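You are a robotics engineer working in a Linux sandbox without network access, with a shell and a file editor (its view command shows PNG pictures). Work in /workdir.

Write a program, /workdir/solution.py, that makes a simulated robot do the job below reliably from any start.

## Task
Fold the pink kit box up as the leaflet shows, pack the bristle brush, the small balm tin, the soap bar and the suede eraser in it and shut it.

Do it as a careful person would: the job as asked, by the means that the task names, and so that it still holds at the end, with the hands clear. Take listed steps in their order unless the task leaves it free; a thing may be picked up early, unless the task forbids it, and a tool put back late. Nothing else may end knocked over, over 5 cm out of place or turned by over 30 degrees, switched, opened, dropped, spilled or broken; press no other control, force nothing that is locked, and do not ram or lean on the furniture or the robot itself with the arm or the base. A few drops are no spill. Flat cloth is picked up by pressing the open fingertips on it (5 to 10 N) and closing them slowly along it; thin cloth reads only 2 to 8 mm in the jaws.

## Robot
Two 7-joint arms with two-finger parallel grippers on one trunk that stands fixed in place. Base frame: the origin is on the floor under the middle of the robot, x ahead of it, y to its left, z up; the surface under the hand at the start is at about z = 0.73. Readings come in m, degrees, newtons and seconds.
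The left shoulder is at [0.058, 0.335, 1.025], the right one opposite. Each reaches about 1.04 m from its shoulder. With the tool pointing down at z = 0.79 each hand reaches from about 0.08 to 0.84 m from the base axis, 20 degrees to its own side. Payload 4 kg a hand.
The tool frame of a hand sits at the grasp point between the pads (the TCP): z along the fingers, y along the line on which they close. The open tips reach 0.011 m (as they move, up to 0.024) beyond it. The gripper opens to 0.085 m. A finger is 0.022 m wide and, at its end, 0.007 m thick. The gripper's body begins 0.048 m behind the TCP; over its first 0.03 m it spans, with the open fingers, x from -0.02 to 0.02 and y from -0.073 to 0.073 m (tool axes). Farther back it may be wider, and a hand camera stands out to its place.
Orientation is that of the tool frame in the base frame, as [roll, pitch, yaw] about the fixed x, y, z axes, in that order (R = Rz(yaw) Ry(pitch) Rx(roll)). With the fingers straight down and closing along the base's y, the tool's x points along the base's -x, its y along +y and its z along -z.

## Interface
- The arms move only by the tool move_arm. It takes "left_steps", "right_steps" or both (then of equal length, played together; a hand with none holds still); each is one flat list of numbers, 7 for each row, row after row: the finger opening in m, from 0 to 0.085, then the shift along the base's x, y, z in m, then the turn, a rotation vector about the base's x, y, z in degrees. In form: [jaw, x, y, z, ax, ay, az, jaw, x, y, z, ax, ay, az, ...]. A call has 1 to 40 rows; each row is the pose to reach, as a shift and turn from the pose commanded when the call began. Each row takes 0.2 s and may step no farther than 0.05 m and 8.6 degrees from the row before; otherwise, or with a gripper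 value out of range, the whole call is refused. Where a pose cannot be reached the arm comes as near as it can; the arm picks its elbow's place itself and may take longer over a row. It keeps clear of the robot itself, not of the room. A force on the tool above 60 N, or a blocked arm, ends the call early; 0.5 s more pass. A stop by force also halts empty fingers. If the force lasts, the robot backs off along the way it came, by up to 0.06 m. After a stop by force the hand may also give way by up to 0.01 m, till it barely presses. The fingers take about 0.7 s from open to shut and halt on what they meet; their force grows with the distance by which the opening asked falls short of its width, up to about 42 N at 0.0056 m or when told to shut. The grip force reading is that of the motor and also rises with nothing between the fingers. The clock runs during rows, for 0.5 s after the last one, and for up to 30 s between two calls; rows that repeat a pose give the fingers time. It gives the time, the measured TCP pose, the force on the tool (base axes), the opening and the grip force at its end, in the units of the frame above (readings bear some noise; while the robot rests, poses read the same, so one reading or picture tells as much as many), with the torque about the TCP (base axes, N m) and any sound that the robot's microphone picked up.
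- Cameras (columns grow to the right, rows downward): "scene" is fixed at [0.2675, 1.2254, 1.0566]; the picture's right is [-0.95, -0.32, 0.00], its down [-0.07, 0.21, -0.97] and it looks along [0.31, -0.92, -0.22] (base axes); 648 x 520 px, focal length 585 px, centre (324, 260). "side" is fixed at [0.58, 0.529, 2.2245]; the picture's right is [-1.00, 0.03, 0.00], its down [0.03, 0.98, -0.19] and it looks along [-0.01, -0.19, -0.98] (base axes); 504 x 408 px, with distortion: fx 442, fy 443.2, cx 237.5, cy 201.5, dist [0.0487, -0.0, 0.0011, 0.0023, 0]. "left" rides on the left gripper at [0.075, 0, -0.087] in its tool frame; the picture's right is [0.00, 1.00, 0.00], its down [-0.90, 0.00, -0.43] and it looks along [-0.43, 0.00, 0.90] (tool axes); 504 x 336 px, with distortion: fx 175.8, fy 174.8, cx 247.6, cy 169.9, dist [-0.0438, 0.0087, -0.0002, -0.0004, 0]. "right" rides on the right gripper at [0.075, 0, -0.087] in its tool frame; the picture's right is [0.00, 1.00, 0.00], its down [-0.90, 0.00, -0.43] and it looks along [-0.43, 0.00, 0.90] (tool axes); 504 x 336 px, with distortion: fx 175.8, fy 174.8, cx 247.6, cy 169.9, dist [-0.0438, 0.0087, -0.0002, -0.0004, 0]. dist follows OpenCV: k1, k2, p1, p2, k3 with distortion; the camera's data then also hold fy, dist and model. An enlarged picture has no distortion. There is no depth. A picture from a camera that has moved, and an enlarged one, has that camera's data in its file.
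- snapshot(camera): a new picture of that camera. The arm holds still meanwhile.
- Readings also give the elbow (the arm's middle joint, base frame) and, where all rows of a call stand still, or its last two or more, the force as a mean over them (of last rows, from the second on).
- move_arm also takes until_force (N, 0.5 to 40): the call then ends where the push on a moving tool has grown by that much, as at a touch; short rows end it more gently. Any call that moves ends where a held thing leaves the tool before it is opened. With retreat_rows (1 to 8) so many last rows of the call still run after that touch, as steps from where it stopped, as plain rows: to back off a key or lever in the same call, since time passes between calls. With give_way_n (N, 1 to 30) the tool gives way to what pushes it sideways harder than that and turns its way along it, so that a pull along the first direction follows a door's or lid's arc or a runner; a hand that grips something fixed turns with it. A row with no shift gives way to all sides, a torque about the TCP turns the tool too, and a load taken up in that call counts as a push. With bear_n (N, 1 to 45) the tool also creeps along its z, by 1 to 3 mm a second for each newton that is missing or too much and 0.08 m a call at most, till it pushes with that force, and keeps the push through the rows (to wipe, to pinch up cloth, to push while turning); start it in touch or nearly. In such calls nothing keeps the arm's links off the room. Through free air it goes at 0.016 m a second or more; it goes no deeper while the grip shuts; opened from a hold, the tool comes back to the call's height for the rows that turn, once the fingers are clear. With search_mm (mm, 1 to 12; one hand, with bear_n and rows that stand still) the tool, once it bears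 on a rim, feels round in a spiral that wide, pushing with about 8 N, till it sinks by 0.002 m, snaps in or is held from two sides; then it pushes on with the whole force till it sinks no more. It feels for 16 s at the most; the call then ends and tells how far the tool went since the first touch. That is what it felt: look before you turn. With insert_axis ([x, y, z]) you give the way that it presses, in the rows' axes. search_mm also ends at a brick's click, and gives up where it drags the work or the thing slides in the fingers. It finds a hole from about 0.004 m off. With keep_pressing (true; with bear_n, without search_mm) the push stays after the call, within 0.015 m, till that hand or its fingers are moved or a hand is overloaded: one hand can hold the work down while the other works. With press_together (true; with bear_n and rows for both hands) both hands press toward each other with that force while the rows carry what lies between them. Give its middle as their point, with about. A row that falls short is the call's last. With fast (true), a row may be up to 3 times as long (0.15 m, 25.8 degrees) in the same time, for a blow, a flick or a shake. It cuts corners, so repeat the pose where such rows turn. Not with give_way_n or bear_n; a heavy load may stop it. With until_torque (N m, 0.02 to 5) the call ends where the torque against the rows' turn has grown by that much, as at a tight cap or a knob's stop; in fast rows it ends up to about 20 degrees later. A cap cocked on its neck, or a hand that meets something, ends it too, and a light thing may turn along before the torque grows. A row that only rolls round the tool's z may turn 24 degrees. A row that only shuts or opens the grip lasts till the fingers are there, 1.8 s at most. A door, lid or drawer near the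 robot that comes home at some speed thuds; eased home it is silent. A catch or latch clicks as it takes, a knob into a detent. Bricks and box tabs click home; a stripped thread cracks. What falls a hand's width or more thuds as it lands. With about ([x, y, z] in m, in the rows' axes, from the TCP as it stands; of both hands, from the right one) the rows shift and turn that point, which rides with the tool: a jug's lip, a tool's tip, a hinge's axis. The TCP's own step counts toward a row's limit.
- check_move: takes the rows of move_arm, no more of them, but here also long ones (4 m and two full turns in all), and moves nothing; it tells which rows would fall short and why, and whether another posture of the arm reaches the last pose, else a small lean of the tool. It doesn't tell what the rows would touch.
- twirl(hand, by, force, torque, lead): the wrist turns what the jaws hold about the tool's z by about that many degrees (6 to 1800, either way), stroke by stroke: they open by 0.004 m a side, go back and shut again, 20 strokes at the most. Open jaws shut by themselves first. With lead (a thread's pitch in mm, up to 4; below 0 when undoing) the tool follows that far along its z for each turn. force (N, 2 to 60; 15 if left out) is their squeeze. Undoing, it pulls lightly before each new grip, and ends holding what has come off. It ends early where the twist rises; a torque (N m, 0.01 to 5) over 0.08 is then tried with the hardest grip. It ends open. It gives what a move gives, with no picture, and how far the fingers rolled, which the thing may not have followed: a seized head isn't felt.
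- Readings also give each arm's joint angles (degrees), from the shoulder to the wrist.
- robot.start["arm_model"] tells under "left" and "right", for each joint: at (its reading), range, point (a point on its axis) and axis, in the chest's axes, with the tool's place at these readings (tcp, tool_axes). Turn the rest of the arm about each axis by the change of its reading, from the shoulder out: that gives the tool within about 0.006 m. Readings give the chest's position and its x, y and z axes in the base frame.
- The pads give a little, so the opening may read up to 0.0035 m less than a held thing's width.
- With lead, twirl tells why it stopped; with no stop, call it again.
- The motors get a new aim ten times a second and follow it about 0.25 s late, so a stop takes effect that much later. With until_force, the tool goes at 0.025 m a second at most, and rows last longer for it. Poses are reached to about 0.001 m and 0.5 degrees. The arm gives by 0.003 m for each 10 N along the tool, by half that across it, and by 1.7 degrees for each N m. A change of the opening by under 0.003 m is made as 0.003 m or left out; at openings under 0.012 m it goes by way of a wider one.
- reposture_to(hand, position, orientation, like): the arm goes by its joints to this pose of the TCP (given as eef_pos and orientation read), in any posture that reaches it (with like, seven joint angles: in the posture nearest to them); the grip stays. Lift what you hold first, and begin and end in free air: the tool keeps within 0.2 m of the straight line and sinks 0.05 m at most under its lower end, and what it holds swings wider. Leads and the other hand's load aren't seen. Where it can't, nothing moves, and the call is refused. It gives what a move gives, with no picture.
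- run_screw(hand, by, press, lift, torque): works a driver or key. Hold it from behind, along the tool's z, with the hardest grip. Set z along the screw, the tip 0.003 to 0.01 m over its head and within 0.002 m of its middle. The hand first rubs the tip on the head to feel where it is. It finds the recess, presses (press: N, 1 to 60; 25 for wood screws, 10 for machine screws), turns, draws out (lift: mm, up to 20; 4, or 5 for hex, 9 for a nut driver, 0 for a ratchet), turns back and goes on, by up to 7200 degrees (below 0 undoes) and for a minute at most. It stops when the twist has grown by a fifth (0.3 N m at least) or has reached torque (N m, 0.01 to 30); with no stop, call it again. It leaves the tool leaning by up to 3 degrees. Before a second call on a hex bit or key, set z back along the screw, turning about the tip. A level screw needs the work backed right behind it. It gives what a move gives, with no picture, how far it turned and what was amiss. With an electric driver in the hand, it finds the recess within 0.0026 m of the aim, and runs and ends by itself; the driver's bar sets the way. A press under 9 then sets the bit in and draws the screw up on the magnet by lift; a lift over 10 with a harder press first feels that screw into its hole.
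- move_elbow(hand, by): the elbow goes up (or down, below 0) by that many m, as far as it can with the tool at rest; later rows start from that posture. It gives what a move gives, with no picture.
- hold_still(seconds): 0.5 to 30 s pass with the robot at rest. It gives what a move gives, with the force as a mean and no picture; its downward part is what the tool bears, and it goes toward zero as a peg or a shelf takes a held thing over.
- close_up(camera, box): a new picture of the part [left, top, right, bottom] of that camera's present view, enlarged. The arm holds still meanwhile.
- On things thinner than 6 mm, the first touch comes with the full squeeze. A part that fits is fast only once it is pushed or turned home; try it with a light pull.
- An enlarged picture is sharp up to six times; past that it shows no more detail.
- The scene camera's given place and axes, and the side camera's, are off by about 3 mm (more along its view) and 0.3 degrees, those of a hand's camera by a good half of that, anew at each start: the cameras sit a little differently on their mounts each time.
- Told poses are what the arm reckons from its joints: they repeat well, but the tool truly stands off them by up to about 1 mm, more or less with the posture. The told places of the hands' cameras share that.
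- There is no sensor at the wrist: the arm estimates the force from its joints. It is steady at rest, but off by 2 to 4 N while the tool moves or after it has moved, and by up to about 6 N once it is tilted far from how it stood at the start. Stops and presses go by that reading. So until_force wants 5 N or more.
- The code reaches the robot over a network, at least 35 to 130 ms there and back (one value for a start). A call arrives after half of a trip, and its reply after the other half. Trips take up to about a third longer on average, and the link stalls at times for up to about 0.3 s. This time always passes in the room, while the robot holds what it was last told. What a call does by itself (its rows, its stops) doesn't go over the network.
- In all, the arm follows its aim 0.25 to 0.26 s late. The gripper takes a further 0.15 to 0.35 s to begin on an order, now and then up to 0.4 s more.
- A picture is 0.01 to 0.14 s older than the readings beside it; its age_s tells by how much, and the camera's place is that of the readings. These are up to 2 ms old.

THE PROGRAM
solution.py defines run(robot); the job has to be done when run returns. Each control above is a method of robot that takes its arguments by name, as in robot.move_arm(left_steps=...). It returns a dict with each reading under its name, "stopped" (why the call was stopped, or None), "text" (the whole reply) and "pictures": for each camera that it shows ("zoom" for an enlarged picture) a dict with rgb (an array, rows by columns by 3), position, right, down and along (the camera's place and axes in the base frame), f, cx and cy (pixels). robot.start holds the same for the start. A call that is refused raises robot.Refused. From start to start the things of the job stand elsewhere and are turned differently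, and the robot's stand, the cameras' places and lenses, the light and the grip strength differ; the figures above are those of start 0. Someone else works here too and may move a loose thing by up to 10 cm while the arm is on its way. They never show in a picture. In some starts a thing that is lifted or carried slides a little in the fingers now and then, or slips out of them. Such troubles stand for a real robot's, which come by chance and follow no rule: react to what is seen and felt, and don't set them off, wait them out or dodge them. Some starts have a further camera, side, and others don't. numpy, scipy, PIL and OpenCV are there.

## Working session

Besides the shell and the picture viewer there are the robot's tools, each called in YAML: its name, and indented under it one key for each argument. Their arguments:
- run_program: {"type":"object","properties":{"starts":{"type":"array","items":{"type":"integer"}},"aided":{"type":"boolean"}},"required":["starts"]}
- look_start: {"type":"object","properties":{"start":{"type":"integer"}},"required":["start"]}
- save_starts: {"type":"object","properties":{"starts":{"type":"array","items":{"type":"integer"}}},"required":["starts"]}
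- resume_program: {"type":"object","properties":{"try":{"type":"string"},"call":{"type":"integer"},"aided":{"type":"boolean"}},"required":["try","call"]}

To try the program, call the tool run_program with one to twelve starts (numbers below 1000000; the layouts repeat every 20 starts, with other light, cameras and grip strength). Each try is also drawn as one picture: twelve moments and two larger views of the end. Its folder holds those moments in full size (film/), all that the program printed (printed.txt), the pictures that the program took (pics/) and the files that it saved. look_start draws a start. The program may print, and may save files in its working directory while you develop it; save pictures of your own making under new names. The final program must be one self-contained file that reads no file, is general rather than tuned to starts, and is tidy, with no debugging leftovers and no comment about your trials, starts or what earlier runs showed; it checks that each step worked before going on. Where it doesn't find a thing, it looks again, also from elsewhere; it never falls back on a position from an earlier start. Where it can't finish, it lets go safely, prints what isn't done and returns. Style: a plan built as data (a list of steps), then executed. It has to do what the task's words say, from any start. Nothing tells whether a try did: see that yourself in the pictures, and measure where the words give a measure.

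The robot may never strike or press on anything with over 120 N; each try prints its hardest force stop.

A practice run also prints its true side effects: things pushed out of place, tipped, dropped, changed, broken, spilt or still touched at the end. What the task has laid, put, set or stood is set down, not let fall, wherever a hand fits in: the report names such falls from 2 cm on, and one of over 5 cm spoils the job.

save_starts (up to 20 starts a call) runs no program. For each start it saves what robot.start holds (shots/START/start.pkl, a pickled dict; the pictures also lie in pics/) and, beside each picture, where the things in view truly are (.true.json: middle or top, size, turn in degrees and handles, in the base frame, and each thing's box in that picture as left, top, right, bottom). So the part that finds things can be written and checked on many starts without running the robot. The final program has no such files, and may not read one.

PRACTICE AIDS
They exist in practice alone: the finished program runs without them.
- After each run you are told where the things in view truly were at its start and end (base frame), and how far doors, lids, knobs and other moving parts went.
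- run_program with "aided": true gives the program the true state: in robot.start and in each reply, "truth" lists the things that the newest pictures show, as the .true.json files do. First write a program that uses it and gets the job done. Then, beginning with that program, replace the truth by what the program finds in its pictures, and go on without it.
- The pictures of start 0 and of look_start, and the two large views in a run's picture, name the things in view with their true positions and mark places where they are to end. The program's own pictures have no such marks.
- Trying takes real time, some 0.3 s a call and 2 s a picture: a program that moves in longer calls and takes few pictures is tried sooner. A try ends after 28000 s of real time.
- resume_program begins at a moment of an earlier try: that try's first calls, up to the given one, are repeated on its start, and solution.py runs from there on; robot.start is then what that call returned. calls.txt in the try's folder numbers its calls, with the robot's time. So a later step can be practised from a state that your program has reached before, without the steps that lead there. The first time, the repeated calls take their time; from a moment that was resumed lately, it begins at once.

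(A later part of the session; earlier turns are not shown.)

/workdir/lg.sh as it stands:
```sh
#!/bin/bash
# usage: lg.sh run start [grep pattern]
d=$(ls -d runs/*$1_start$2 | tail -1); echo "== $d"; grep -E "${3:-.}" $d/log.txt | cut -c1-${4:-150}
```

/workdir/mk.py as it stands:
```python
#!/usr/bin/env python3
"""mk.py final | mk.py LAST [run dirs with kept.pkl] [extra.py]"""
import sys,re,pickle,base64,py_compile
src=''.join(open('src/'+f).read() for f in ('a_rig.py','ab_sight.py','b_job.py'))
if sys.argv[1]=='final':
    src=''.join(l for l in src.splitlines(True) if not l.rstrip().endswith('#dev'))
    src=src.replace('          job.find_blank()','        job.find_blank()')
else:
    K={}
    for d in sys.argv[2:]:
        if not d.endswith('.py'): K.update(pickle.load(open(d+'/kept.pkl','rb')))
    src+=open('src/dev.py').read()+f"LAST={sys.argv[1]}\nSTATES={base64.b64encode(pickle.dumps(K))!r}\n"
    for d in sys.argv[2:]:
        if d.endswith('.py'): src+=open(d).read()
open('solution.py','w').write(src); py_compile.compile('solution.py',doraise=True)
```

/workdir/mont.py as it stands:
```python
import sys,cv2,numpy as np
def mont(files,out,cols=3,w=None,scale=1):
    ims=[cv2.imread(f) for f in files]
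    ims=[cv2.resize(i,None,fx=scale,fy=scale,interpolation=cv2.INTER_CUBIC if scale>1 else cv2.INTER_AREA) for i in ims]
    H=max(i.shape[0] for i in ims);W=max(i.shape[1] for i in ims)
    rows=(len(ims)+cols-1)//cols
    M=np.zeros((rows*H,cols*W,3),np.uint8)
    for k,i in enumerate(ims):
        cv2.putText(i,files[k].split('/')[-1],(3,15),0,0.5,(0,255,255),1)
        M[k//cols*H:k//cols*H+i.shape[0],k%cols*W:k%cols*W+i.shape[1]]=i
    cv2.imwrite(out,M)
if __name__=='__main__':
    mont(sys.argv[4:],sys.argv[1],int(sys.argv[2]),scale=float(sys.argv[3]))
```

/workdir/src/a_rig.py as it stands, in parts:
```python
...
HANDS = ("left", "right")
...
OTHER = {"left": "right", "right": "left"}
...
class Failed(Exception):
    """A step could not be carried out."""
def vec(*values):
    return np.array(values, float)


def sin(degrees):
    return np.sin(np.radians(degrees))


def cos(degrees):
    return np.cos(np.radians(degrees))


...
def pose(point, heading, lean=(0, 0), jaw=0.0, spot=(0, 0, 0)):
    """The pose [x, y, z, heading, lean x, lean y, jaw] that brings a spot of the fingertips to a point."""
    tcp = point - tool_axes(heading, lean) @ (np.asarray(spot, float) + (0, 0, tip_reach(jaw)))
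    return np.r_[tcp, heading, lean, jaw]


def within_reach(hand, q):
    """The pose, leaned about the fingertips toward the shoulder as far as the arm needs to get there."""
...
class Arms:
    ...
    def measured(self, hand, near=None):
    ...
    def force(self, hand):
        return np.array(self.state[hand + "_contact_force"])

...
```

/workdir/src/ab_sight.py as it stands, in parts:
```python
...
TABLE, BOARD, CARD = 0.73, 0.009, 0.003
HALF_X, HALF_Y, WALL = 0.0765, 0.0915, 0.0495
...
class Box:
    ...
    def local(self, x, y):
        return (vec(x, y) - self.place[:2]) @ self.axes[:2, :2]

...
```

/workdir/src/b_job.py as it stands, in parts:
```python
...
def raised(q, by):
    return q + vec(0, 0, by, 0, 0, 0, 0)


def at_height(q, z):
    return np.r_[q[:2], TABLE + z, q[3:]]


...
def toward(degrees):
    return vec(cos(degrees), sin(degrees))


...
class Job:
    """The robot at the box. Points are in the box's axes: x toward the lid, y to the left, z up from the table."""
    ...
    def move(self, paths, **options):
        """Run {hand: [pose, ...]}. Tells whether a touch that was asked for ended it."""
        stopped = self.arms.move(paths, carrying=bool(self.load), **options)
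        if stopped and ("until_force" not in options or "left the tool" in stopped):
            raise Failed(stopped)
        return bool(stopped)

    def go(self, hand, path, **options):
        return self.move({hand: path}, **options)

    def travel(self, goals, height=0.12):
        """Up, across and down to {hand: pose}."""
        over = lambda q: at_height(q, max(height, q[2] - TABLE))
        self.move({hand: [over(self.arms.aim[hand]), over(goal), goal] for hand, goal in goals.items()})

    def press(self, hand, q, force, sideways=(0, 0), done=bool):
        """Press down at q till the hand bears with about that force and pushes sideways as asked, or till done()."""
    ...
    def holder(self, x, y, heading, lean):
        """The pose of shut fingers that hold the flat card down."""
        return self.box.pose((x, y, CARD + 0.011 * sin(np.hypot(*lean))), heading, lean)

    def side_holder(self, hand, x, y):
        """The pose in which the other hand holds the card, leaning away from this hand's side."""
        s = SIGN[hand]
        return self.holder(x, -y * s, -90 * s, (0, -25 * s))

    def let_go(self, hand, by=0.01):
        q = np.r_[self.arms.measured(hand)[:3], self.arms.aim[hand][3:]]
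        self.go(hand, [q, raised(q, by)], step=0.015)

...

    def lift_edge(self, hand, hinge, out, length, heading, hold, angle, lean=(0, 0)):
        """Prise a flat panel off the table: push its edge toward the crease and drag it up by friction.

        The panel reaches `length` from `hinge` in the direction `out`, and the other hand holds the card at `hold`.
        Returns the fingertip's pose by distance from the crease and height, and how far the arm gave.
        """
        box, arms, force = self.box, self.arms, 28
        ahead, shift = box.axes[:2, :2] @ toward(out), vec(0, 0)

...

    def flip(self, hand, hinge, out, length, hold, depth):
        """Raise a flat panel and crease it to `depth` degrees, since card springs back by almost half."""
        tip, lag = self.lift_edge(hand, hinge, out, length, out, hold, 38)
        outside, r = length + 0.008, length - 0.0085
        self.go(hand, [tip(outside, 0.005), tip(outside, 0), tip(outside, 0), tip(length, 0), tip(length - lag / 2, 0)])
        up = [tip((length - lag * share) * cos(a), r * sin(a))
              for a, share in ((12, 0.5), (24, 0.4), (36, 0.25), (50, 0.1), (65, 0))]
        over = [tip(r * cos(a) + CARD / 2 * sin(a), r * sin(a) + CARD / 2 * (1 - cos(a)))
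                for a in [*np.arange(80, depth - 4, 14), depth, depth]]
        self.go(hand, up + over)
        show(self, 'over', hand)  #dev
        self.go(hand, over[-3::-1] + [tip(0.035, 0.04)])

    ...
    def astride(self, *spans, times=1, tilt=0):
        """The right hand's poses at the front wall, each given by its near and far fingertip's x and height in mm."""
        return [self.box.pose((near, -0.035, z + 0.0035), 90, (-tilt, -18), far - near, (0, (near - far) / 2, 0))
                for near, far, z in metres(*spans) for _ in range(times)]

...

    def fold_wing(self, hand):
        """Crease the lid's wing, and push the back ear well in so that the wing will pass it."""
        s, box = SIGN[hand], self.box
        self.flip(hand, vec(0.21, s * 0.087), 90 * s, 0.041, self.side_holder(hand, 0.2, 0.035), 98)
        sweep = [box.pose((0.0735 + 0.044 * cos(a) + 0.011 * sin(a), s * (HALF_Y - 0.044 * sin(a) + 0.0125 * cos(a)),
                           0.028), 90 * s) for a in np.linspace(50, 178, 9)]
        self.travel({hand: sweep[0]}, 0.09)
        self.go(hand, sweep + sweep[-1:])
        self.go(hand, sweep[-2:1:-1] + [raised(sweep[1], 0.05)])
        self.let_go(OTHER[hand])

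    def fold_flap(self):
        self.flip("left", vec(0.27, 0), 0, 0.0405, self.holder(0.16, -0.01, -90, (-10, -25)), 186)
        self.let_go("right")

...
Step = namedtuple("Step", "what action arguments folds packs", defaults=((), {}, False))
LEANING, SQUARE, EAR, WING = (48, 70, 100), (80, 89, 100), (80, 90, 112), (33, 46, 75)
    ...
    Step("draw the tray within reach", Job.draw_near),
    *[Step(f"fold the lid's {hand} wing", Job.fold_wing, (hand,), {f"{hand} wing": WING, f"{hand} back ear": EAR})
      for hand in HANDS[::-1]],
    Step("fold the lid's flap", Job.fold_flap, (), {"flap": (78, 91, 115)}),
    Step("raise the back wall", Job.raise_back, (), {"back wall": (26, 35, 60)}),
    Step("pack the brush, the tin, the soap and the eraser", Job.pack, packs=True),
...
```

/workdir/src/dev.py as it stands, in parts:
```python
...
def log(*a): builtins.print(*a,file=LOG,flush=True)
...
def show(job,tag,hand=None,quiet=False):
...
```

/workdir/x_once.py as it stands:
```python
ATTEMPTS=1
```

```bash
cd /workdir && grep -l . runs/05[58]_*/printed.txt runs/06[14]_*/printed.txt | wc -l; grep -h "ears in:" runs/05[58]_*/printed.txt runs/06[14]_*/printed.txt; grep -h "== fold_ears" runs/05[58]_*/log.txt runs/06[14]_*/log.txt | grep -oE "[fb]e[LR]=[0-9]+/[0-9]+" | sed -E 's/([fb]e)[LR]=[0-9]+\//\1 /' | sort | uniq -c | tr '\n' ';'; echo; ./lg.sh 061 104 . 170 | sed -n '/== draw_near/,/== raise_back/p'; sed -n '/def lock_front/,/def draw_near/p' src/b_job.py
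```

```text
20
fold the right ears in: the right back ear stands at 74 degrees
fold the right ears in: the right back ear stands at 75 degrees
      2 be 75;      5 be 88;     41 be 89;      5 be 90;     13 be 92;      1 be 93;      1 be 96;     14 fe 88;     52 fe 89;      2 fe 92;
[124] == draw_near  t=235 [439.2 169.8   0.9] m0.97  err [-0.4 -0.6 -0.1]
[133] edge lag=20.6 shift=-2.9,0.1: sL=90 sR=90 fw?=89 top?=90 in=89 box 442,169,2 |l z4 e11,8,27 F0,10,41 |r z-0 e3,-21,1 F-6,-27,9
[135] flip: sL=90 sR=90 fw?=89 top?=90 in=89 wR=12 box 442,169,2 |r z18 e1,1,1 F0,-0,-0
[137] over: beL=88 beR=88 top?=90 wR=95 box 442,169,2 |r z33 e1,-2,-0 F1,-5,1
[145] == fold_wing right t=265 [440.5 167.1   1.9] m0.98 beR=94/93 wR=46/46 err [-0.7 -0.5 -0. ]
[154] edge lag=24.0 shift=0.5,0.1: beL=88 beR=93 top?=90 wR=46 box 444,169,2 |l z-0 e-1,24,1 F-2,27,4 |r z4 e11,0,32 F-2,-12,34
[156] flip: beL=88 beR=93 top?=90 wL=14 wR=46 box 444,169,2 |l z17 e1,1,-0 F-1,-0,1
[158] over: beL=88 beR=93 top?=90 wL=93 wR=46 box 444,169,2 |l z33 e-1,3,-1 F-1,4,1
[166] == fold_wing left t=297 [443.1 169.    1.7] m0.98 beL=94/93 wL=46/45 err [-0.5 -0.8  0.2]
[174] edge lag=15.3 shift=-1.9,0.3: beL=93 beR=93 top?=90 wL=45 wR=46 flap=13 box 445,170,3 |l z9 e15,3,10 F28,-0,4 |r z4 e0,11,32 F-13,-2,37
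[176] flip: beL=93 beR=93 top?=90 wL=45 wR=46 flap=22 box 445,170,3 |l z17 e0,-0,-1 F-0,-1,0
[178] over: beL=93 beR=93 top?=90 wL=45 wR=46 flap=172 box 445,170,3 |l z7 e1,-0,7 F-1,2,13
[183] == fold_flap  t=327 [444.  168.6   2.7] m0.98 flap=90/91 err [-0.6 -0.8 -0. ]
[189] pinch w=0.0027: beL?=93 beR=93 top=90 wL?=45 wR?=46 flap=90 box 445,169,3 |l z16 e-1,-1,-1 F-2,-0,1 |r z5 e4,4,12 F0,-0,16
[191] released: beL?=93 beR=93 top=90 wL?=45 wR?=46 flap=89 box 444,170,3 |l z116 e-1,-0,-1 F0,-0,1 |r z5 e4,3,12 F1,-0,15
[193] over: beL?=93 beR=93 top=90 bw=91 lid=15 wL?=45 wR?=46 flap=91 box 444,170,3 |l z168 e0,0,-2 F2,1,2
[198] == raise_back  t=363 [442.5 168.7   3. ] m0.97 bw=37/37 err [-1.3 -1.   0.1]
    def lock_front(self):
        """Roll the front wall over the ears, squeeze it flat and press its tabs into their slots."""
        box, arms = self.box, self.arms
        on_top = lambda z: box.pose((-0.076, 0.052, z), 0, (0, 18))
        work = lambda *spans, times: self.go("right", self.astride(*spans, times=times), step=0.012)
        self.stand_sides()
        self.bend_front()
        work((-76, -41, 36), (-77, -47, 29), (-77, -55, 23), (-78, -62, 20), (-78, -65, 19), (-78, -65, 19), times=2)
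        show(self, f'roll w={arms.width("right")*1000:.1f}', 'both')  #dev
        self.let_go("left", 0.04)
        work((-75, -72, 20), times=4)
        show(self, f'squeeze w={arms.width("right")*1000:.1f}', 'right')  #dev
        if not 0.005 < arms.width("right") < 0.022:
            raise Failed("the front wall did not fold flat round the ears")
        self.go("left", [box.pose((0.03, 0.07, 0.1), 0, (0, 15)), on_top(0.084), on_top(0.064)])
        arms.clicks = 0
        locked = lambda: arms.clicks >= 2
        for _ in range(3):
            work((-78, -69, 20), times=3)
            self.press("left", on_top(0.056), 47, done=locked)
            for span in ((-78, -69, 13), (-81, -63, 13)):
                if not locked():
                    self.go("right", self.astride(span, times=3), step=0.004)
                    show(self, 'drag', 'both')  #dev
            if locked():
                break
            self.let_go("left", 0.008)
            work((-75, -72, 20), times=4)
        self.let_go("left", 0.06)
        self.go("right", self.astride((-105, -20, 30), times=3) + self.astride((-105, -20, 90)))

    def draw_near(self):
```

```bash
cd /workdir && cp src/b_job.py v/b_job_before_order.py && python3 - <<'E'
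s=open('src/b_job.py').read()
# lock: press home and let go cleanly
old=s[s.index('        self.let_go("left", 0.06)\n        self.go("right", self.astride((-105'):s.index('    def draw_near')]
new='''        self.go("right", self.astride((-86, -61, 22), (-105, -30, 30), times=3) + self.astride((-105, -30, 90))
                + [box.pose((-0.075, -0.16, 0.12), 90, (0, -18))])
        self.let_go("left")
        if locked():
            home = box.pose((-0.075, 0, 0.053), 0)
            self.go("left", [raised(home, 0.012)])
            show(self, 'before home', 'left')  #dev
            self.press("left", home, 36)
            show(self, 'home', 'left')  #dev
            self.let_go("left")

'''
s=s.replace(old,new)
# split lift_edge
old=s[s.index('    def lift_edge('):s.index('    def flip(')]
new='''    def catch_edge(self, hand, hinge, out, length, heading, hold, force, lean=(0, 0)):
        """Push a finger against a flat panel's edge, toward its crease, so that friction can drag the edge up.

        The panel reaches `length` from `hinge` in the direction `out`, and the other hand holds the card at `hold`.
        Returns the fingertip's pose by distance from the crease and height, and how far the arm gave.
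        """
        box, arms = self.box, self.arms
        ahead, shift = box.axes[:2, :2] @ toward(out), vec(0, 0)

        def tip(r, z):
            return box.pose((*(hinge + (r + shift[0]) * toward(out)), z + shift[1]), heading,
                            1.5 * toward(out) + lean, spot=(-0.011 * cos(heading - out), 0, 0))

        outside = length + 0.008
        self.travel({hand: tip(outside, 0.02), OTHER[hand]: raised(hold, 0.008)})
        self.press(OTHER[hand], hold, 14 + force, force / 3 * ahead)
        self.go(hand, [tip(outside, 0.005), tip(outside, -0.002), tip(outside, -0.002)])
        shift[1] = arms.measured(hand)[2] - within_reach(hand, tip(outside, 0))[2]
        if shift[1] > 0.005:
            raise Failed("the finger did not get down to the table")
        r = length - force / 2100
        self.go(hand, [tip(outside, -0.001), tip(r, -0.001)], step=0.005)
        for _ in range(3):
            push = arms.force(hand)[:2] @ ahead
            if push > force - 2:
                break
            r -= min(0.009, (force - push) / 1400)
            self.go(hand, [tip(r, -0.001)], step=0.005)
        lag = (arms.measured(hand) - arms.aim[hand])[:2] @ ahead
        show(self, f'edge lag={lag*1000:.1f} shift={(r + lag - length)*1000:.1f},{shift[1]*1000:.1f}', 'both')  #dev
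        if abs(r + lag - length) < 0.008:
            shift[0] = r + lag - length
        return tip, lag

    def lift_edge(self, hand, hinge, out, length, heading, hold, angle, lean=(0, 0)):
        """Prise a short panel up to this angle, so that it stays off the table. Returns what catch_edge does."""
        tip, lag = self.catch_edge(hand, hinge, out, length, heading, hold, 28, lean)
        self.go(hand, [tip((length - lag) * cos(a), (length - 0.008) * sin(a)) for a in np.linspace(0, angle, 7)[1:]])
        self.go(hand, [tip(length + 0.008, (length - 0.012) * sin(angle))], step=0.012)
        show(self, 'flip', hand)  #dev
        return tip, lag

'''
s=s.replace(old,new)
s=s.replace('''    def fold_wing(self, hand):''','''    def stand_back(self):
        """Lift the lid by its far edge, get behind it and push the back wall upright against the ears."""
        length, hold = 0.234, self.holder(-0.025, -0.01, -90, (-10, -25))
        tip, lag = self.catch_edge("left", vec(HALF_X, 0), 0, length, 0, hold, 12)

        def behind(a):
            r = length - np.interp(a, (0, 20, 50), (lag, 0.004, 0))
            return tip(r * cos(a) + CARD / 2 * sin(a), length * sin(a) - np.interp(a, (0, 20, 50), (0.001, 0.004, 0.02)))

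        for group in ((2, 4, 7, 10), (15, 20), (27, 35), (42, 50), (60, 70), (80, 90, 96, 102)):
            self.go("left", [behind(a) for a in group], step=0.015)
            show(self, f'lift {group[-1]}', 'left')  #dev
        self.go("left", [behind(a) for a in (96, 85, 70, 55, 40, 32)], step=0.03)
        self.let_go("right")

    def lay_lid(self, hand, hold):
        """Press the lid back onto the table with this hand, along the arc of the spot where it is to be held."""
        box, rest = self.box, self.box.angle["back wall"]
        r = box.local(*hold[:2])[0] - HALF_X
        arc = [hold + np.r_[box.axes @ (r * cos(a) - r, 0, r * sin(a) + 0.008), 0, 0, 0, 0]
               for a in np.linspace(rest + 8, 0, 6)]
        self.travel({hand: arc[0]}, 0.16)
        self.go(hand, arc[1:], step=0.015)
        show(self, 'laid', hand)  #dev

    def fold_wing(self, hand):''')
s=s.replace('''        self.flip(hand, vec(0.21, s * 0.087), 90 * s, 0.041, self.side_holder(hand, 0.2, 0.035), 98)
''','''        hold = self.side_holder(hand, 0.2, 0.035)
        self.lay_lid(OTHER[hand], hold)
        self.flip(hand, vec(0.21, s * 0.087), 90 * s, 0.041, hold, 98)
''')
s=s.replace('''        self.flip("left", vec(0.27, 0), 0, 0.0405, self.holder(0.16, -0.01, -90, (-10, -25)), 186)
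''','''        hold = self.holder(0.16, -0.01, -90, (-10, -25))
        self.lay_lid("right", hold)
        self.flip("left", vec(0.27, 0), 0, 0.0405, hold, 186)
''')
s=s.replace('''        over = lambda q: at_height(q, max(height, q[2] - TABLE))
        self.move({hand: [over(self.arms.aim[hand]), over(goal), goal] for hand, goal in goals.items()})''','''        over = lambda q: at_height(q, max(height, q[2] - TABLE))
        self.move({hand: [over(self.arms.aim[hand]), over(goal), goal] for hand, goal in goals.items()
                   if not np.allclose(self.arms.aim[hand], goal, atol=1e-4)})''')
s=s.replace('''    *[Step(f"fold the lid's {hand} wing", Job.fold_wing, (hand,), {f"{hand} wing": WING, f"{hand} back ear": EAR})
      for hand in HANDS[::-1]],
    Step("fold the lid's flap", Job.fold_flap, (), {"flap": (78, 91, 115)}),
''','''    Step("raise the back wall", Job.stand_back, (), {"back wall": (20, 35, 60), "lid": (-20, 0, 40), "flap": (-20, 0, 60)}),
    *[Step(f"fold the lid's {hand} wing", Job.fold_wing, (hand,),
           {f"{hand} wing": WING, f"{hand} back ear": EAR, "back wall": (-5, 12, 60)}) for hand in HANDS[::-1]],
    Step("fold the lid's flap", Job.fold_flap, (), {"flap": (78, 91, 115), "back wall": (-5, 12, 60)}),
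''')
open('src/b_job.py','w').write(s)
E
./mk.py 11 x_once.py
```

```text
(no output)
```

run_program:
  starts: [104,106]
  aided: true

```text
start 104: the program ran to its end; ended at 278 s after 148 calls; force stops 0; side effects: none; picture: runs/065_start104/film.png
truly, at the start (base frame, m): pink kit box middle [0.464, 0.169, 0.731], turned -89.0 degrees; bristle brush middle [0.505, -0.16, 0.749], turned -90.0 degrees; pink kit box inside top [0.465, 0.169, 0.733], turned -89.0 degrees; small balm tin middle [0.43, -0.095, 0.748], turned -90.0 degrees; soap bar middle [0.425, -0.188, 0.748], turned -86.0 degrees; suede eraser middle [0.352, -0.13, 0.747], turned -95.0 degrees; pink kit box back wall middle [0.565, 0.17, 0.731], turned to -0.0 degrees (shut 90.0, open 0.0); goods board middle [0.43, -0.14, 0.734], turned -90.0 degrees; pink kit box left back ear middle [0.563, 0.286, 0.731], turned to 0.0 degrees (shut 90.0, open 0.0); pink kit box left side middle [0.462, 0.285, 0.731], turned to 0.0 degrees (shut 90.0, open 0.0); pink kit box right back ear middle [0.565, 0.054, 0.731], turned to 0.0 degrees (shut 90.0, open 0.0); pink kit box right side middle [0.465, 0.053, 0.731], turned to 0.0 degrees (shut 90.0, open 0.0); pink kit box lid middle [0.661, 0.171, 0.731], turned to 0.0 degrees (shut 90.0, open 0.0); pink kit box front wall middle [0.362, 0.168, 0.731], turned to -0.0 degrees (shut 90.0, open 0.0); pink kit box left lid wing middle [0.663, 0.277, 0.731], turned to 0.0 degrees (shut 90.0, open 0.0); pink kit box wall top middle [0.334, 0.168, 0.731], turned to -0.0 degrees (shut 90.0, open 0.0)
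truly, at the end (base frame, m): pink kit box middle [0.438, 0.169, 0.732], turned -90.0 degrees; bristle brush middle [0.505, -0.16, 0.749], turned -90.0 degrees; pink kit box inside top [0.44, 0.169, 0.733], turned -90.0 degrees; small balm tin middle [0.43, -0.095, 0.748], turned -90.0 degrees; soap bar middle [0.425, -0.188, 0.748], turned -86.0 degrees; suede eraser middle [0.352, -0.13, 0.747], turned -95.0 degrees; pink kit box right back ear middle [0.511, 0.105, 0.756], turned to 91.5 degrees (shut 90.0, open 0.0); pink kit box left back ear middle [0.51, 0.234, 0.756], turned to 91.2 degrees (shut 90.0, open 0.0); pink kit box right side middle [0.439, 0.077, 0.756], turned to 89.2 degrees (shut 90.0, open 0.0); pink kit box left side middle [0.438, 0.26, 0.756], turned to 89.2 degrees (shut 90.0, open 0.0); pink kit box wall top middle [0.365, 0.168, 0.781], turned to 85.9 degrees (shut 90.0, open 0.0); pink kit box right front ear middle [0.365, 0.105, 0.756], turned to 89.6 degrees (shut 90.0, open 0.0); pink kit box left front ear middle [0.364, 0.231, 0.756], turned to 89.6 degrees (shut 90.0, open 0.0); pink kit box back wall middle [0.54, 0.169, 0.731], turned to -0.0 degrees (shut 90.0, open 0.0); pink kit box inner wall middle [0.369, 0.168, 0.757], turned to 93.3 degrees (shut 90.0, open 0.0); pink kit box front wall middle [0.361, 0.168, 0.756], turned to 89.4 degrees (shut 90.0, open 0.0)
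truly, parts that move: pink kit box back wall turns from 90 (shut) to 0 (open) degrees: -0 at the start, -0.9 to 0.1 on the way, -0 at the end; pink kit box left back ear turns from 90 (shut) to 0 (open) degrees: 0 at the start, -3.9 to 172 on the way, 91.2 at the end; pink kit box left side turns from 90 (shut) to 0 (open) degrees: 0 at the start, 0 to 136.8 on the way, 89.2 at the end; pink kit box right back ear turns from 90 (shut) to 0 (open) degrees: 0 at the start, -4.5 to 172 on the way, 91.5 at the end; pink kit box right side turns from 90 (shut) to 0 (open) degrees: 0 at the start, 0 to 137.1 on the way, 89.2 at the end; pink kit box lid turns from 90 (shut) to 0 (open) degrees: 0 at the start, 0 to 0.8 on the way, 0.7 at the end; pink kit box front wall turns from 90 (shut) to 0 (open) degrees: -0 at the start, -0.1 to 90.7 on the way, 89.4 at the end; pink kit box left lid wing turns from 90 (shut) to 0 (open) degrees: 0 at the start, 0 to 0 on the way, 0 at the end
raise the back wall: the back wall stands at -1 degrees
Stopped: the back wall stands at -1 degrees. Not done: raise the back wall; fold the lid's right wing; fold the lid's left wing; fold the lid's flap; raise the back wall; pack the brush, the tin, the soap and the eraser; lower the lid with its wings inside; shut the lid with its flap tucked in.

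start 106: the program ran to its end; ended at 288 s after 148 calls; force stops 0; side effects: none; picture: runs/065_start106/film.png
truly, at the start (base frame, m): pink kit box middle [0.485, 0.055, 0.731], turned -90.0 degrees; bristle brush middle [0.555, -0.26, 0.749], turned -90.0 degrees; pink kit box inside top [0.487, 0.055, 0.733], turned -90.0 degrees; small balm tin middle [0.48, -0.195, 0.748], turned -90.0 degrees; soap bar middle [0.475, -0.288, 0.748], turned -86.0 degrees; suede eraser middle [0.402, -0.23, 0.747], turned -95.0 degrees; pink kit box front wall middle [0.384, 0.055, 0.731], turned to -0.0 degrees (shut 90.0, open 0.0); pink kit box left side middle [0.485, 0.171, 0.731], turned to 0.0 degrees (shut 90.0, open 0.0); pink kit box wall top middle [0.356, 0.055, 0.731], turned to -0.0 degrees (shut 90.0, open 0.0); pink kit box left front ear middle [0.383, 0.171, 0.731], turned to -0.0 degrees (shut 90.0, open 0.0); pink kit box inner wall middle [0.329, 0.055, 0.731], turned to 0.0 degrees (shut 90.0, open 0.0); pink kit box back wall middle [0.587, 0.055, 0.731], turned to -0.0 degrees (shut 90.0, open 0.0); pink kit box right side middle [0.485, -0.061, 0.731], turned to 0.0 degrees (shut 90.0, open 0.0); pink kit box left back ear middle [0.586, 0.171, 0.731], turned to 0.0 degrees (shut 90.0, open 0.0); goods board middle [0.48, -0.24, 0.734], turned -90.0 degrees; pink kit box right front ear middle [0.383, -0.061, 0.731], turned to -0.0 degrees (shut 90.0, open 0.0)
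truly, at the end (base frame, m): pink kit box middle [0.438, 0.058, 0.732], turned -89.0 degrees; bristle brush middle [0.555, -0.26, 0.749], turned -90.0 degrees; pink kit box inside top [0.44, 0.058, 0.733], turned -89.0 degrees; small balm tin middle [0.48, -0.195, 0.748], turned -90.0 degrees; soap bar middle [0.475, -0.288, 0.748], turned -86.0 degrees; suede eraser middle [0.402, -0.23, 0.747], turned -95.0 degrees; pink kit box right back ear middle [0.513, -0.005, 0.756], turned to 87.3 degrees (shut 90.0, open 0.0); pink kit box left back ear middle [0.513, 0.123, 0.756], turned to 84.9 degrees (shut 90.0, open 0.0); pink kit box right side middle [0.439, -0.034, 0.756], turned to 89.1 degrees (shut 90.0, open 0.0); pink kit box left side middle [0.437, 0.15, 0.756], turned to 89.1 degrees (shut 90.0, open 0.0); pink kit box wall top middle [0.364, 0.057, 0.781], turned to 83.6 degrees (shut 90.0, open 0.0); pink kit box left front ear middle [0.364, 0.12, 0.756], turned to 89.6 degrees (shut 90.0, open 0.0); pink kit box right front ear middle [0.365, -0.005, 0.756], turned to 89.6 degrees (shut 90.0, open 0.0); pink kit box back wall middle [0.539, 0.059, 0.732], turned to -0.0 degrees (shut 90.0, open 0.0); pink kit box inner wall middle [0.368, 0.057, 0.757], turned to 95.5 degrees (shut 90.0, open 0.0); pink kit box front wall middle [0.361, 0.057, 0.756], turned to 89.4 degrees (shut 90.0, open 0.0)
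truly, parts that move: pink kit box front wall turns from 90 (shut) to 0 (open) degrees: -0 at the start, -0.1 to 90.7 on the way, 89.4 at the end; pink kit box left side turns from 90 (shut) to 0 (open) degrees: 0 at the start, 0 to 137.6 on the way, 89.1 at the end; pink kit box wall top turns from 90 (shut) to 0 (open) degrees: -0 at the start, -0 to 87.8 on the way, 83.6 at the end; pink kit box left front ear turns from 90 (shut) to 0 (open) degrees: -0 at the start, -5.3 to 171.9 on the way, 89.6 at the end; pink kit box inner wall turns from 90 (shut) to 0 (open) degrees: 0 at the start, 0 to 138.2 on the way, 95.5 at the end; pink kit box back wall turns from 90 (shut) to 0 (open) degrees: -0 at the start, -0.1 to 9 on the way, -0 at the end; pink kit box right side turns from 90 (shut) to 0 (open) degrees: 0 at the start, 0 to 137 on the way, 89.1 at the end; pink kit box left back ear turns from 90 (shut) to 0 (open) degrees: 0 at the start, -5.3 to 171.6 on the way, 84.9 at the end
raise the back wall: the back wall stands at -0 degrees
Stopped: the back wall stands at -0 degrees. Not done: raise the back wall; fold the lid's right wing; fold the lid's left wing; fold the lid's flap; raise the back wall; pack the brush, the tin, the soap and the eraser; lower the lid with its wings inside; shut the lid with its flap tucked in.
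```

```bash
cd /workdir && for s in 104 106; do ./lg.sh 065 $s . 175 | sed -n '/squeeze/,$p' | sed -E 's/(sL|sR|beL|beR|fw|in|top)\?=[0-9]+ //g'; done
```

```text
[108] squeeze w=15.1: sL=92 sR=92 fw=91 top=30 in=134 box 463,167,0 tilt 1 |r z26 e-0,1,3 F1,-1,4
[111] pressing: sL=92 sR=92 fw=90 top=66 in=114 box 464,167,0 |l z52 e1,-0,13 F-3,0,34
   STOP 112 row 1 (right hand): the held thing left the tool; the commanded pose is now the measured o
   NOTE 113 heard: click, click
[113] pressing: sL=89 sR=89 fw=90 top=88 in=93 box 466,168,0 |l z50 e5,0,17 F1,2,50
[116] before home: sL=89 sR=89 fw=89 top=88 in=91 box 466,168,0 |l z63 e-0,0,-2 F-1,1,2
[118] home: sL=89 sR=89 fw=90 top=89 in=91 box 466,168,0 |l z51 e3,-2,14 F-4,3,36
[122] == lock_front  t=230 [465.  167.5   0.3] m0.97 fw=89/89 top=90/88 in=89/91 sL=89/89 sR=89/89 err [-0.6 -0.9 -0. ]
   RESYNC left [-0.6 -0.3 -2.2]
[128] == draw_near  t=243 [438.6 167.3   0.3] m0.97  err [-0.8 -0.9  0.1]
[135] edge lag=6.3 shift=-1.2,0.3: sL=89 sR=89 fw=89 top=86 in=93 box 439,168,0 |l z2 e6,1,3 F11,1,1 |r z4 e1,3,15 F-4,-3,25
[136] lift 10: sL=89 sR=89 fw=89 top=86 in=93 box 438,169,1 |l z41 e4,2,3 F9,2,1
[137] lift 20: sL=89 sR=89 fw=89 top=86 in=93 flap=2 box 438,169,1 |l z79 e2,2,3 F7,2,2
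[138] lift 35: sL=89 sR=89 fw=89 top=86 in=93 flap=3 box 438,169,0 |l z124 e1,2,1 F4,1,3
[139] lift 50: sL=89 sR=89 fw=89 top=86 in=93 flap?=3 box 438,169,0 |l z160 e-1,-0,1 F1,0,0
[140] lift 70: sL=89 sR=89 fw=89 top=86 in=93 flap?=3 box 438,169,0 |l z200 e-1,-0,0 F0,1,1
[141] lift 102: sL=89 sR=89 fw=89 top=86 in=93 flap?=3 box 438,169,0 |l z209 e-1,-1,0 F-0,1,0
[146] == stand_back  t=272 [438.1 167.9   0.5] m0.97 bw=-1/-0 lid=12/1 flap=2/1 err [-0.3 -0.7  0.2]
   PRINT raise the back wall: the back wall stands at -1 degrees
   PRINT Stopped: the back wall stands at -1 degrees. Not done: raise the back wall; fold the lid's right wing; fold the lid's left wing; fold the lid's flap; raise the back w
[107] squeeze w=16.0: sL=92 sR=92 fw=91 top=24 in=136 box 485,59,1 |r z28 e3,1,6 F1,2,12
[110] pressing: sL=92 sR=92 fw=90 top=66 in=114 box 486,58,0 |l z52 e2,-0,13 F-5,5,29
   STOP 111 row 1 (right hand): the held thing left the tool; the commanded pose is now the measured o
   NOTE 112 heard: click, click
[112] pressing: sL=89 sR=89 fw=90 top=84 in=96 box 486,57,0 |l z50 e7,-3,19 F-2,-2,43
[115] before home: sL=89 sR=89 fw=89 top=86 in=93 box 486,58,0 |l z63 e0,1,-2 F-1,1,1
[118] home: sL=89 sR=89 fw=90 top=88 in=93 box 486,58,0 |l z50 e6,-3,17 F-1,1,36
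   RESYNC left [ 0.8  0.2 -1.9]
[122] == lock_front  t=237 [486.2  58.3   0.1] m0.98 fw=88/89 top=91/86 in=88/93 sL=90/89 sR=90/89 err [-0.2  0.5  0.2]
[128] == draw_near  t=251 [438.6  58.2   0.5] m0.98  err [0.  0.6 0.2]
[135] edge lag=6.0 shift=-1.8,0.3: sL=89 sR=89 fw=89 top=84 in=96 box 438,58,1 |l z2 e6,3,3 F13,2,-0 |r z4 e1,2,13 F-1,0,27
[136] lift 10: sL=89 sR=89 fw=89 top=84 in=96 bw=4 flap=2 box 438,58,1 |l z41 e4,3,3 F9,3,2
[137] lift 20: sL=89 sR=89 fw=89 top=84 in=96 bw=9 flap=2 box 438,58,1 |l z78 e3,3,3 F6,2,2
[138] lift 35: sL=89 sR=89 fw=89 top=84 in=96 bw=8 flap=4 box 438,58,1 |l z124 e1,2,2 F5,2,2
[139] lift 50: sL=89 sR=89 fw=89 top=84 in=96 flap?=4 box 438,58,1 |l z159 e-1,0,0 F-1,-0,1
[140] lift 70: sL=89 sR=89 fw=89 top=84 in=96 flap?=4 box 438,58,1 |l z200 e-1,1,1 F1,2,1
[141] lift 102: sL=89 sR=89 fw=89 top=84 in=96 flap?=4 box 438,58,1 |l z209 e-1,1,0 F0,1,1
[146] == stand_back  t=281 [437.8  58.3   0.7] m0.98 bw=-0/-0 lid=11/1 flap=2/1 err [-0.2  0.1  0. ]
   PRINT raise the back wall: the back wall stands at -0 degrees
   PRINT Stopped: the back wall stands at -0 degrees. Not done: raise the back wall; fold the lid's right wing; fold the lid's left wing; fold the lid's flap; raise the back w
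```

```bash
cd /workdir && python3 - <<'E'
s=open('src/b_job.py').read()
s=s.replace("0, length, 0, hold, 12)","0, length, 0, hold, 24)")
s=s.replace("np.interp(a, (0, 20, 50), (lag, 0.004, 0))","np.interp(a, (4, 20, 50), (lag, 0.008, 0.002))")
s=s.replace("np.interp(a, (0, 20, 50), (0.001, 0.004, 0.02))","np.interp(a, (0, 7, 20, 50), (0.001, 0.004, 0.008, 0.02))")
s=s.replace("for group in ((2, 4, 7, 10), (15, 20),","for group in ((1, 2, 3), (5, 7), (10,), (15, 20),")
open('src/b_job.py','w').write(s)
E
./mk.py 11 runs/065_start104 runs/065_start106 x_once.py
```

```text
(no output)
```

resume_program:
  try: "065_start106"
  call: 128
  aided: true

```text
start 106: the program ran to its end; ended at 291 s after 24 calls; force stops 0; side effects: none; picture: runs/066_start106/film.png
truly, at the start (base frame, m): pink kit box middle [0.485, 0.055, 0.731], turned -90.0 degrees; bristle brush middle [0.555, -0.26, 0.749], turned -90.0 degrees; pink kit box inside top [0.487, 0.055, 0.733], turned -90.0 degrees; small balm tin middle [0.48, -0.195, 0.748], turned -90.0 degrees; soap bar middle [0.475, -0.288, 0.748], turned -86.0 degrees; suede eraser middle [0.402, -0.23, 0.747], turned -95.0 degrees; pink kit box front wall middle [0.384, 0.055, 0.731], turned to -0.0 degrees (shut 90.0, open 0.0); pink kit box left side middle [0.485, 0.171, 0.731], turned to 0.0 degrees (shut 90.0, open 0.0); pink kit box wall top middle [0.356, 0.055, 0.731], turned to -0.0 degrees (shut 90.0, open 0.0); pink kit box left front ear middle [0.383, 0.171, 0.731], turned to -0.0 degrees (shut 90.0, open 0.0); pink kit box inner wall middle [0.329, 0.055, 0.731], turned to 0.0 degrees (shut 90.0, open 0.0); pink kit box back wall middle [0.587, 0.055, 0.731], turned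 to -0.0 degrees (shut 90.0, open 0.0); pink kit box right side middle [0.485, -0.061, 0.731], turned to 0.0 degrees (shut 90.0, open 0.0); pink kit box left back ear middle [0.586, 0.171, 0.731], turned to 0.0 degrees (shut 90.0, open 0.0); goods board middle [0.48, -0.24, 0.734], turned -90.0 degrees; pink kit box right front ear middle [0.383, -0.061, 0.731], turned to -0.0 degrees (shut 90.0, open 0.0)
truly, at the end (base frame, m): pink kit box middle [0.437, 0.059, 0.732], turned -89.0 degrees; bristle brush middle [0.555, -0.26, 0.749], turned -90.0 degrees; pink kit box inside top [0.438, 0.059, 0.733], turned -89.0 degrees; small balm tin middle [0.48, -0.195, 0.748], turned -90.0 degrees; soap bar middle [0.475, -0.288, 0.748], turned -86.0 degrees; suede eraser middle [0.402, -0.23, 0.747], turned -95.0 degrees; pink kit box right back ear middle [0.512, -0.004, 0.756], turned to 87.3 degrees (shut 90.0, open 0.0); pink kit box left back ear middle [0.511, 0.124, 0.756], turned to 84.9 degrees (shut 90.0, open 0.0); pink kit box right side middle [0.438, -0.033, 0.756], turned to 89.1 degrees (shut 90.0, open 0.0); pink kit box left side middle [0.435, 0.151, 0.756], turned to 89.1 degrees (shut 90.0, open 0.0); pink kit box wall top middle [0.363, 0.058, 0.781], turned to 84.5 degrees (shut 90.0, open 0.0); pink kit box right front ear middle [0.364, -0.005, 0.756], turned to 89.6 degrees (shut 90.0, open 0.0); pink kit box left front ear middle [0.362, 0.12, 0.756], turned to 89.6 degrees (shut 90.0, open 0.0); pink kit box back wall middle [0.538, 0.06, 0.732], turned to -0.0 degrees (shut 90.0, open 0.0); pink kit box inner wall middle [0.367, 0.058, 0.757], turned to 94.6 degrees (shut 90.0, open 0.0); pink kit box front wall middle [0.36, 0.058, 0.756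], turned to 89.4 degrees (shut 90.0, open 0.0)
truly, parts that move: pink kit box front wall turns from 90 (shut) to 0 (open) degrees: -0 at the start, -0.1 to 90.7 on the way, 89.4 at the end; pink kit box left side turns from 90 (shut) to 0 (open) degrees: 0 at the start, 0 to 137.6 on the way, 89.1 at the end; pink kit box wall top turns from 90 (shut) to 0 (open) degrees: -0 at the start, -0 to 87.8 on the way, 84.5 at the end; pink kit box left front ear turns from 90 (shut) to 0 (open) degrees: -0 at the start, -5.3 to 171.9 on the way, 89.6 at the end; pink kit box inner wall turns from 90 (shut) to 0 (open) degrees: 0 at the start, 0 to 138.2 on the way, 94.6 at the end; pink kit box back wall turns from 90 (shut) to 0 (open) degrees: -0 at the start, -0.2 to 1.8 on the way, -0 at the end; pink kit box right side turns from 90 (shut) to 0 (open) degrees: 0 at the start, 0 to 137 on the way, 89.1 at the end; pink kit box left back ear turns from 90 (shut) to 0 (open) degrees: 0 at the start, -5.3 to 171.6 on the way, 84.9 at the end
raise the back wall: the back wall stands at -1 degrees
Stopped: the back wall stands at -1 degrees. Not done: raise the back wall; fold the lid's right wing; fold the lid's left wing; fold the lid's flap; raise the back wall; pack the brush, the tin, the soap and the eraser; lower the lid with its wings inside; shut the lid with its flap tucked in.
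```

```bash
cd /workdir && ./lg.sh 066 106 . 195 | sed -E 's/(sL|sR|beL|beR|fw|in|top)\??=[0-9]+ //g'
```

```text
== runs/066_start106
[3] == flat  t=252 [438.6  58.2   0.5] m0.98  err [-0.   0.6  0.1]
[9] edge lag=11.8 shift=-4.3,0.2: flap=9 box 437,59,1 |l z6 e12,5,7 F22,1,1 |r z4 e-1,2,17 F-8,-3,36
[10] lift 3: lid=2 flap=14 box 437,59,1 |l z16 e11,5,7 F20,2,1
[11] lift 7: lid?=2 flap=14 box 437,59,1 |l z31 e9,5,7 F17,2,3
[12] lift 10: lid?=2 flap=14 box 437,59,1 |l z42 e8,5,6 F16,2,2
[13] lift 20: lid?=2 flap=10 box 437,59,1 |l z77 e5,4,5 F10,4,3
[14] lift 35: bw=2 lid?=2 flap=6 box 437,59,1 |l z122 e2,3,2 F4,3,2
[15] lift 50: lid?=2 flap?=6 box 437,59,1 |l z160 e-1,0,1 F0,1,-1
[16] lift 70: lid?=2 flap?=6 box 437,59,1 |l z200 e-1,0,-0 F-0,1,0
[17] lift 102: lid?=2 flap?=6 box 437,59,1 |l z209 e-1,1,0 F1,0,0
[22] == stand_back  t=285 [436.6  59.1   1. ] m0.98 bw=-1/-0 lid=11/2 flap=1/1 err [-0.   0.3  0.2]
   PRINT raise the back wall: the back wall stands at -1 degrees
   PRINT Stopped: the back wall stands at -1 degrees. Not done: raise the back wall; fold the lid's right wing; fold the lid's left wing; fold the lid's flap; raise the back wall; pack the brush,
```

```bash
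cd /workdir && ls runs/066_start106/film; sed -n 126,152p runs/066_start106/calls.txt | tr '\n' ';'; python3 mont.py v/m.png 3 0.8 $(ls runs/066_start106/film/*.png | sed -n '4,9p')
```

```text
00_0s.png
01_31s.png
02_49s.png
03_68s.png
04_88s.png
05_107s.png
06_126s.png
07_151s.png
08_182s.png
09_217s.png
10_257s.png
11_291s.png
126 250.7 s move_arm;127 250.8 s snapshot;128 251.0 s snapshot;129 252.2 s move_arm;130 252.4 s snapshot;131 252.5 s snapshot;132 256.9 s move_arm;133 258.2 s move_arm;134 259.2 s move_arm;135 260.4 s move_arm;136 262.1 s move_arm;137 263.0 s move_arm;138 264.2 s move_arm;139 265.3 s move_arm;140 266.1 s move_arm;141 267.6 s move_arm;142 269.0 s move_arm;143 271.2 s move_arm;144 273.0 s move_arm;145 275.7 s move_arm;146 278.7 s move_arm;147 280.0 s move_arm;148 285.1 s move_arm;149 285.3 s snapshot;150 285.5 s snapshot;151 289.9 s move_arm;152 291.4 s move_arm;
```

View /workdir/v/m.png

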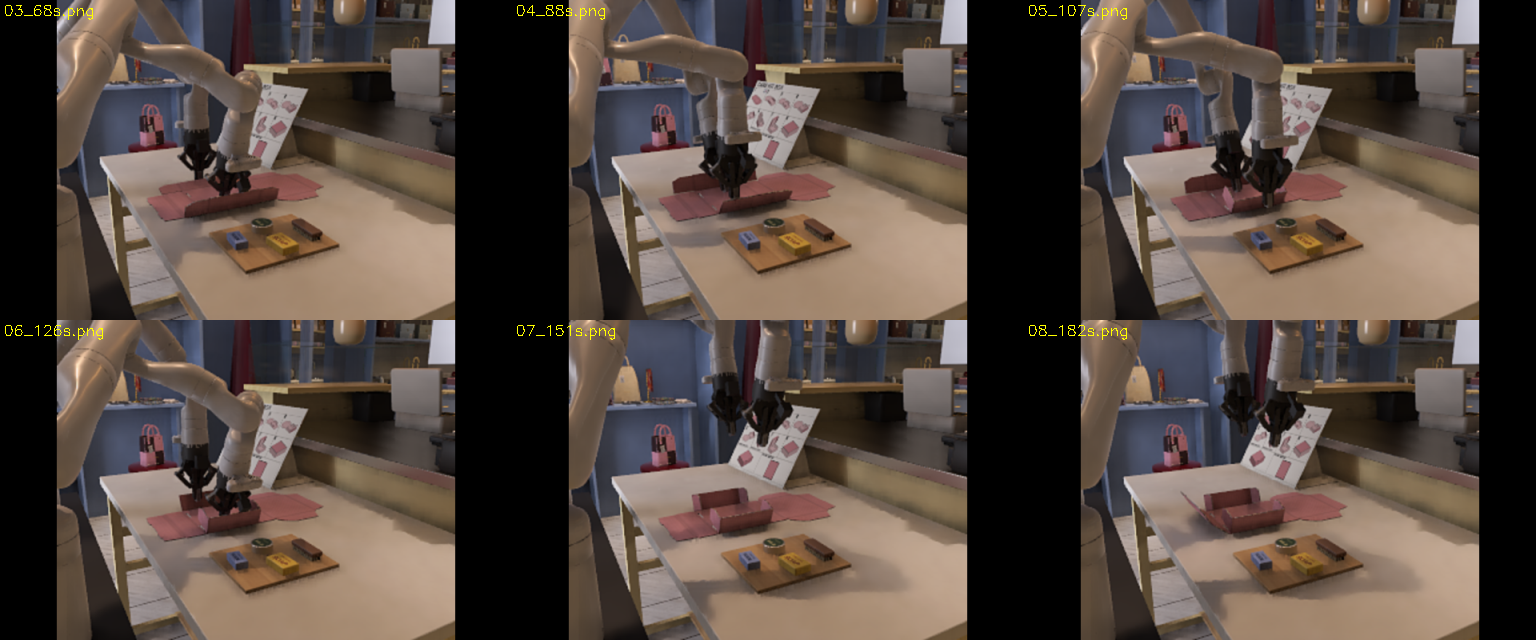

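```bash
cd /workdir && cat > x_dbg.py <<'E'
def run(robot):
    for c in ('scene','left','right'): robot.snapshot(camera=c)
    r=robot.hold_still(seconds=1.0); log(r['text'][:1500]); log([ (t['name'],t.get('now'),t.get('centre'),t.get('tilt')) for t in r['truth'] if 'box' in t['name']])
E
./mk.py 9 x_dbg.py
```

```text
(no output)
```

resume_program:
  try: "066_start106"
  call: 141
  aided: true

```text
start 106: the program ran to its end; ended at 270 s after 4 calls; force stops 0; side effects: ck box is still touched; ck box flap is still touched; ck box roll is still touched; picture: runs/067_start106/film.png
truly, at the start (base frame, m): pink kit box middle [0.485, 0.055, 0.731], turned -90.0 degrees; bristle brush middle [0.555, -0.26, 0.749], turned -90.0 degrees; pink kit box inside top [0.487, 0.055, 0.733], turned -90.0 degrees; small balm tin middle [0.48, -0.195, 0.748], turned -90.0 degrees; soap bar middle [0.475, -0.288, 0.748], turned -86.0 degrees; suede eraser middle [0.402, -0.23, 0.747], turned -95.0 degrees; pink kit box front wall middle [0.384, 0.055, 0.731], turned to -0.0 degrees (shut 90.0, open 0.0); pink kit box left side middle [0.485, 0.171, 0.731], turned to 0.0 degrees (shut 90.0, open 0.0); pink kit box wall top middle [0.356, 0.055, 0.731], turned to -0.0 degrees (shut 90.0, open 0.0); pink kit box left front ear middle [0.383, 0.171, 0.731], turned to -0.0 degrees (shut 90.0, open 0.0); pink kit box inner wall middle [0.329, 0.055, 0.731], turned to 0.0 degrees (shut 90.0, open 0.0); pink kit box back wall middle [0.587, 0.055, 0.731], turned to -0.0 degrees (shut 90.0, open 0.0); pink kit box right side middle [0.485, -0.061, 0.731], turned to 0.0 degrees (shut 90.0, open 0.0); pink kit box left back ear middle [0.586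, 0.171, 0.731], turned to 0.0 degrees (shut 90.0, open 0.0); goods board middle [0.48, -0.24, 0.734], turned -90.0 degrees; pink kit box right front ear middle [0.383, -0.061, 0.731], turned to -0.0 degrees (shut 90.0, open 0.0)
truly, at the end (base frame, m): pink kit box middle [0.437, 0.059, 0.731], turned -89.0 degrees; bristle brush middle [0.555, -0.26, 0.749], turned -90.0 degrees; pink kit box inside top [0.438, 0.059, 0.733], turned -89.0 degrees; small balm tin middle [0.48, -0.195, 0.748], turned -90.0 degrees; soap bar middle [0.475, -0.288, 0.748], turned -86.0 degrees; suede eraser middle [0.402, -0.23, 0.747], turned -95.0 degrees; pink kit box lid flap middle [0.711, 0.063, 0.797], turned to 10.1 degrees (shut 90.0, open 0.0); pink kit box inner wall middle [0.367, 0.058, 0.757], turned to 94.6 degrees (shut 90.0, open 0.0); pink kit box front wall middle [0.36, 0.057, 0.756], turned to 89.4 degrees (shut 90.0, open 0.0); pink kit box wall top middle [0.363, 0.058, 0.781], turned to 84.5 degrees (shut 90.0, open 0.0); pink kit box right front ear middle [0.364, -0.005, 0.756], turned to 89.6 degrees (shut 90.0, open 0.0); pink kit box right side middle [0.438, -0.033, 0.756], turned to 89.1 degrees (shut 90.0, open 0.0); pink kit box right back ear middle [0.512, -0.005, 0.756], turned to 87.3 degrees (shut 90.0, open 0.0); pink kit box left side middle [0.435, 0.151, 0.756], turned to 89.1 degrees (shut 90.0, open 0.0); pink kit box back wall middle [0.538, 0.06, 0.731], turned to 0.0 degrees (shut 90.0, open 0.0); pink kit box left back ear middle [0.511, 0.124, 0.756], turned to 84.9 degrees (shut 90.0, open 0.0)
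truly, parts that move: pink kit box front wall turns from 90 (shut) to 0 (open) degrees: -0 at the start, -0 to 89.5 on the way, 89.4 at the end; pink kit box left side turns from 90 (shut) to 0 (open) degrees: 0 at the start, 0 to 89.1 on the way, 89.1 at the end; pink kit box wall top turns from 90 (shut) to 0 (open) degrees: -0 at the start, -0 to 86 on the way, 84.5 at the end; pink kit box left front ear turns from 90 (shut) to 0 (open) degrees: -0 at the start, -0 to -0 on the way, -0 at the end; pink kit box inner wall turns from 90 (shut) to 0 (open) degrees: 0 at the start, 0 to 95.3 on the way, 94.6 at the end; pink kit box back wall turns from 90 (shut) to 0 (open) degrees: -0 at the start, -0.2 to 0.2 on the way, 0 at the end; pink kit box right side turns from 90 (shut) to 0 (open) degrees: 0 at the start, 0 to 89.1 on the way, 89.1 at the end; pink kit box left back ear turns from 90 (shut) to 0 (open) degrees: 0 at the start, 0 to 84.9 on the way, 84.9 at the end
```

```bash
cd /workdir && grep -E "left_(eef|ori|con|joint)|\[\(" runs/067_start106/log.txt | cut -c1-1300; ls runs/067_start106/pics | tail -8; python3 mont.py v/m.png 2 1.0 $(ls runs/067_start106/pics/*scene.png | tail -1) $(ls runs/067_start106/film/11*.png) $(ls runs/067_start106/pics/*left.png | tail -1)  $(ls runs/067_start106/pics/*right.png | tail -1)
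```

```text
left_eef_pos: [0.7384, 0.0653, 0.8307]
left_orientation: [178.3, -3.7, 0.8]
left_contact_force: [10.6, 4.0, 2.8]
left_joint angles: [25.1, 69.4, 19.8, 27.4, -19.2, 80.6, -16.8]
[('pink kit box', None, [0.437, 0.059, 0.731], 0), ('pink kit box inside', None, None, None), ('pink kit box lid flap', 10.1, [0.711, 0.063, 0.797], None), ('pink kit box inner wall', 94.6, [0.367, 0.058, 0.757], None), ('pink kit box front wall', 89.4, [0.36, 0.057, 0.756], None), ('pink kit box wall top', 84.5, [0.363, 0.058, 0.781], None), ('pink kit box right front ear', 89.6, [0.364, -0.005, 0.756], None), ('pink kit box right side', 89.1, [0.438, -0.033, 0.756], None), ('pink kit box right back ear', 87.3, [0.512, -0.005, 0.756], None), ('pink kit box left side', 89.1, [0.435, 0.151, 0.756], None), ('pink kit box back wall', 0.0, [0.538, 0.06, 0.731], None), ('pink kit box left back ear', 84.9, [0.511, 0.124, 0.756], None)]
175_scene.json
175_scene.png
176_left.json
176_left.png
177_right.json
177_right.png
```

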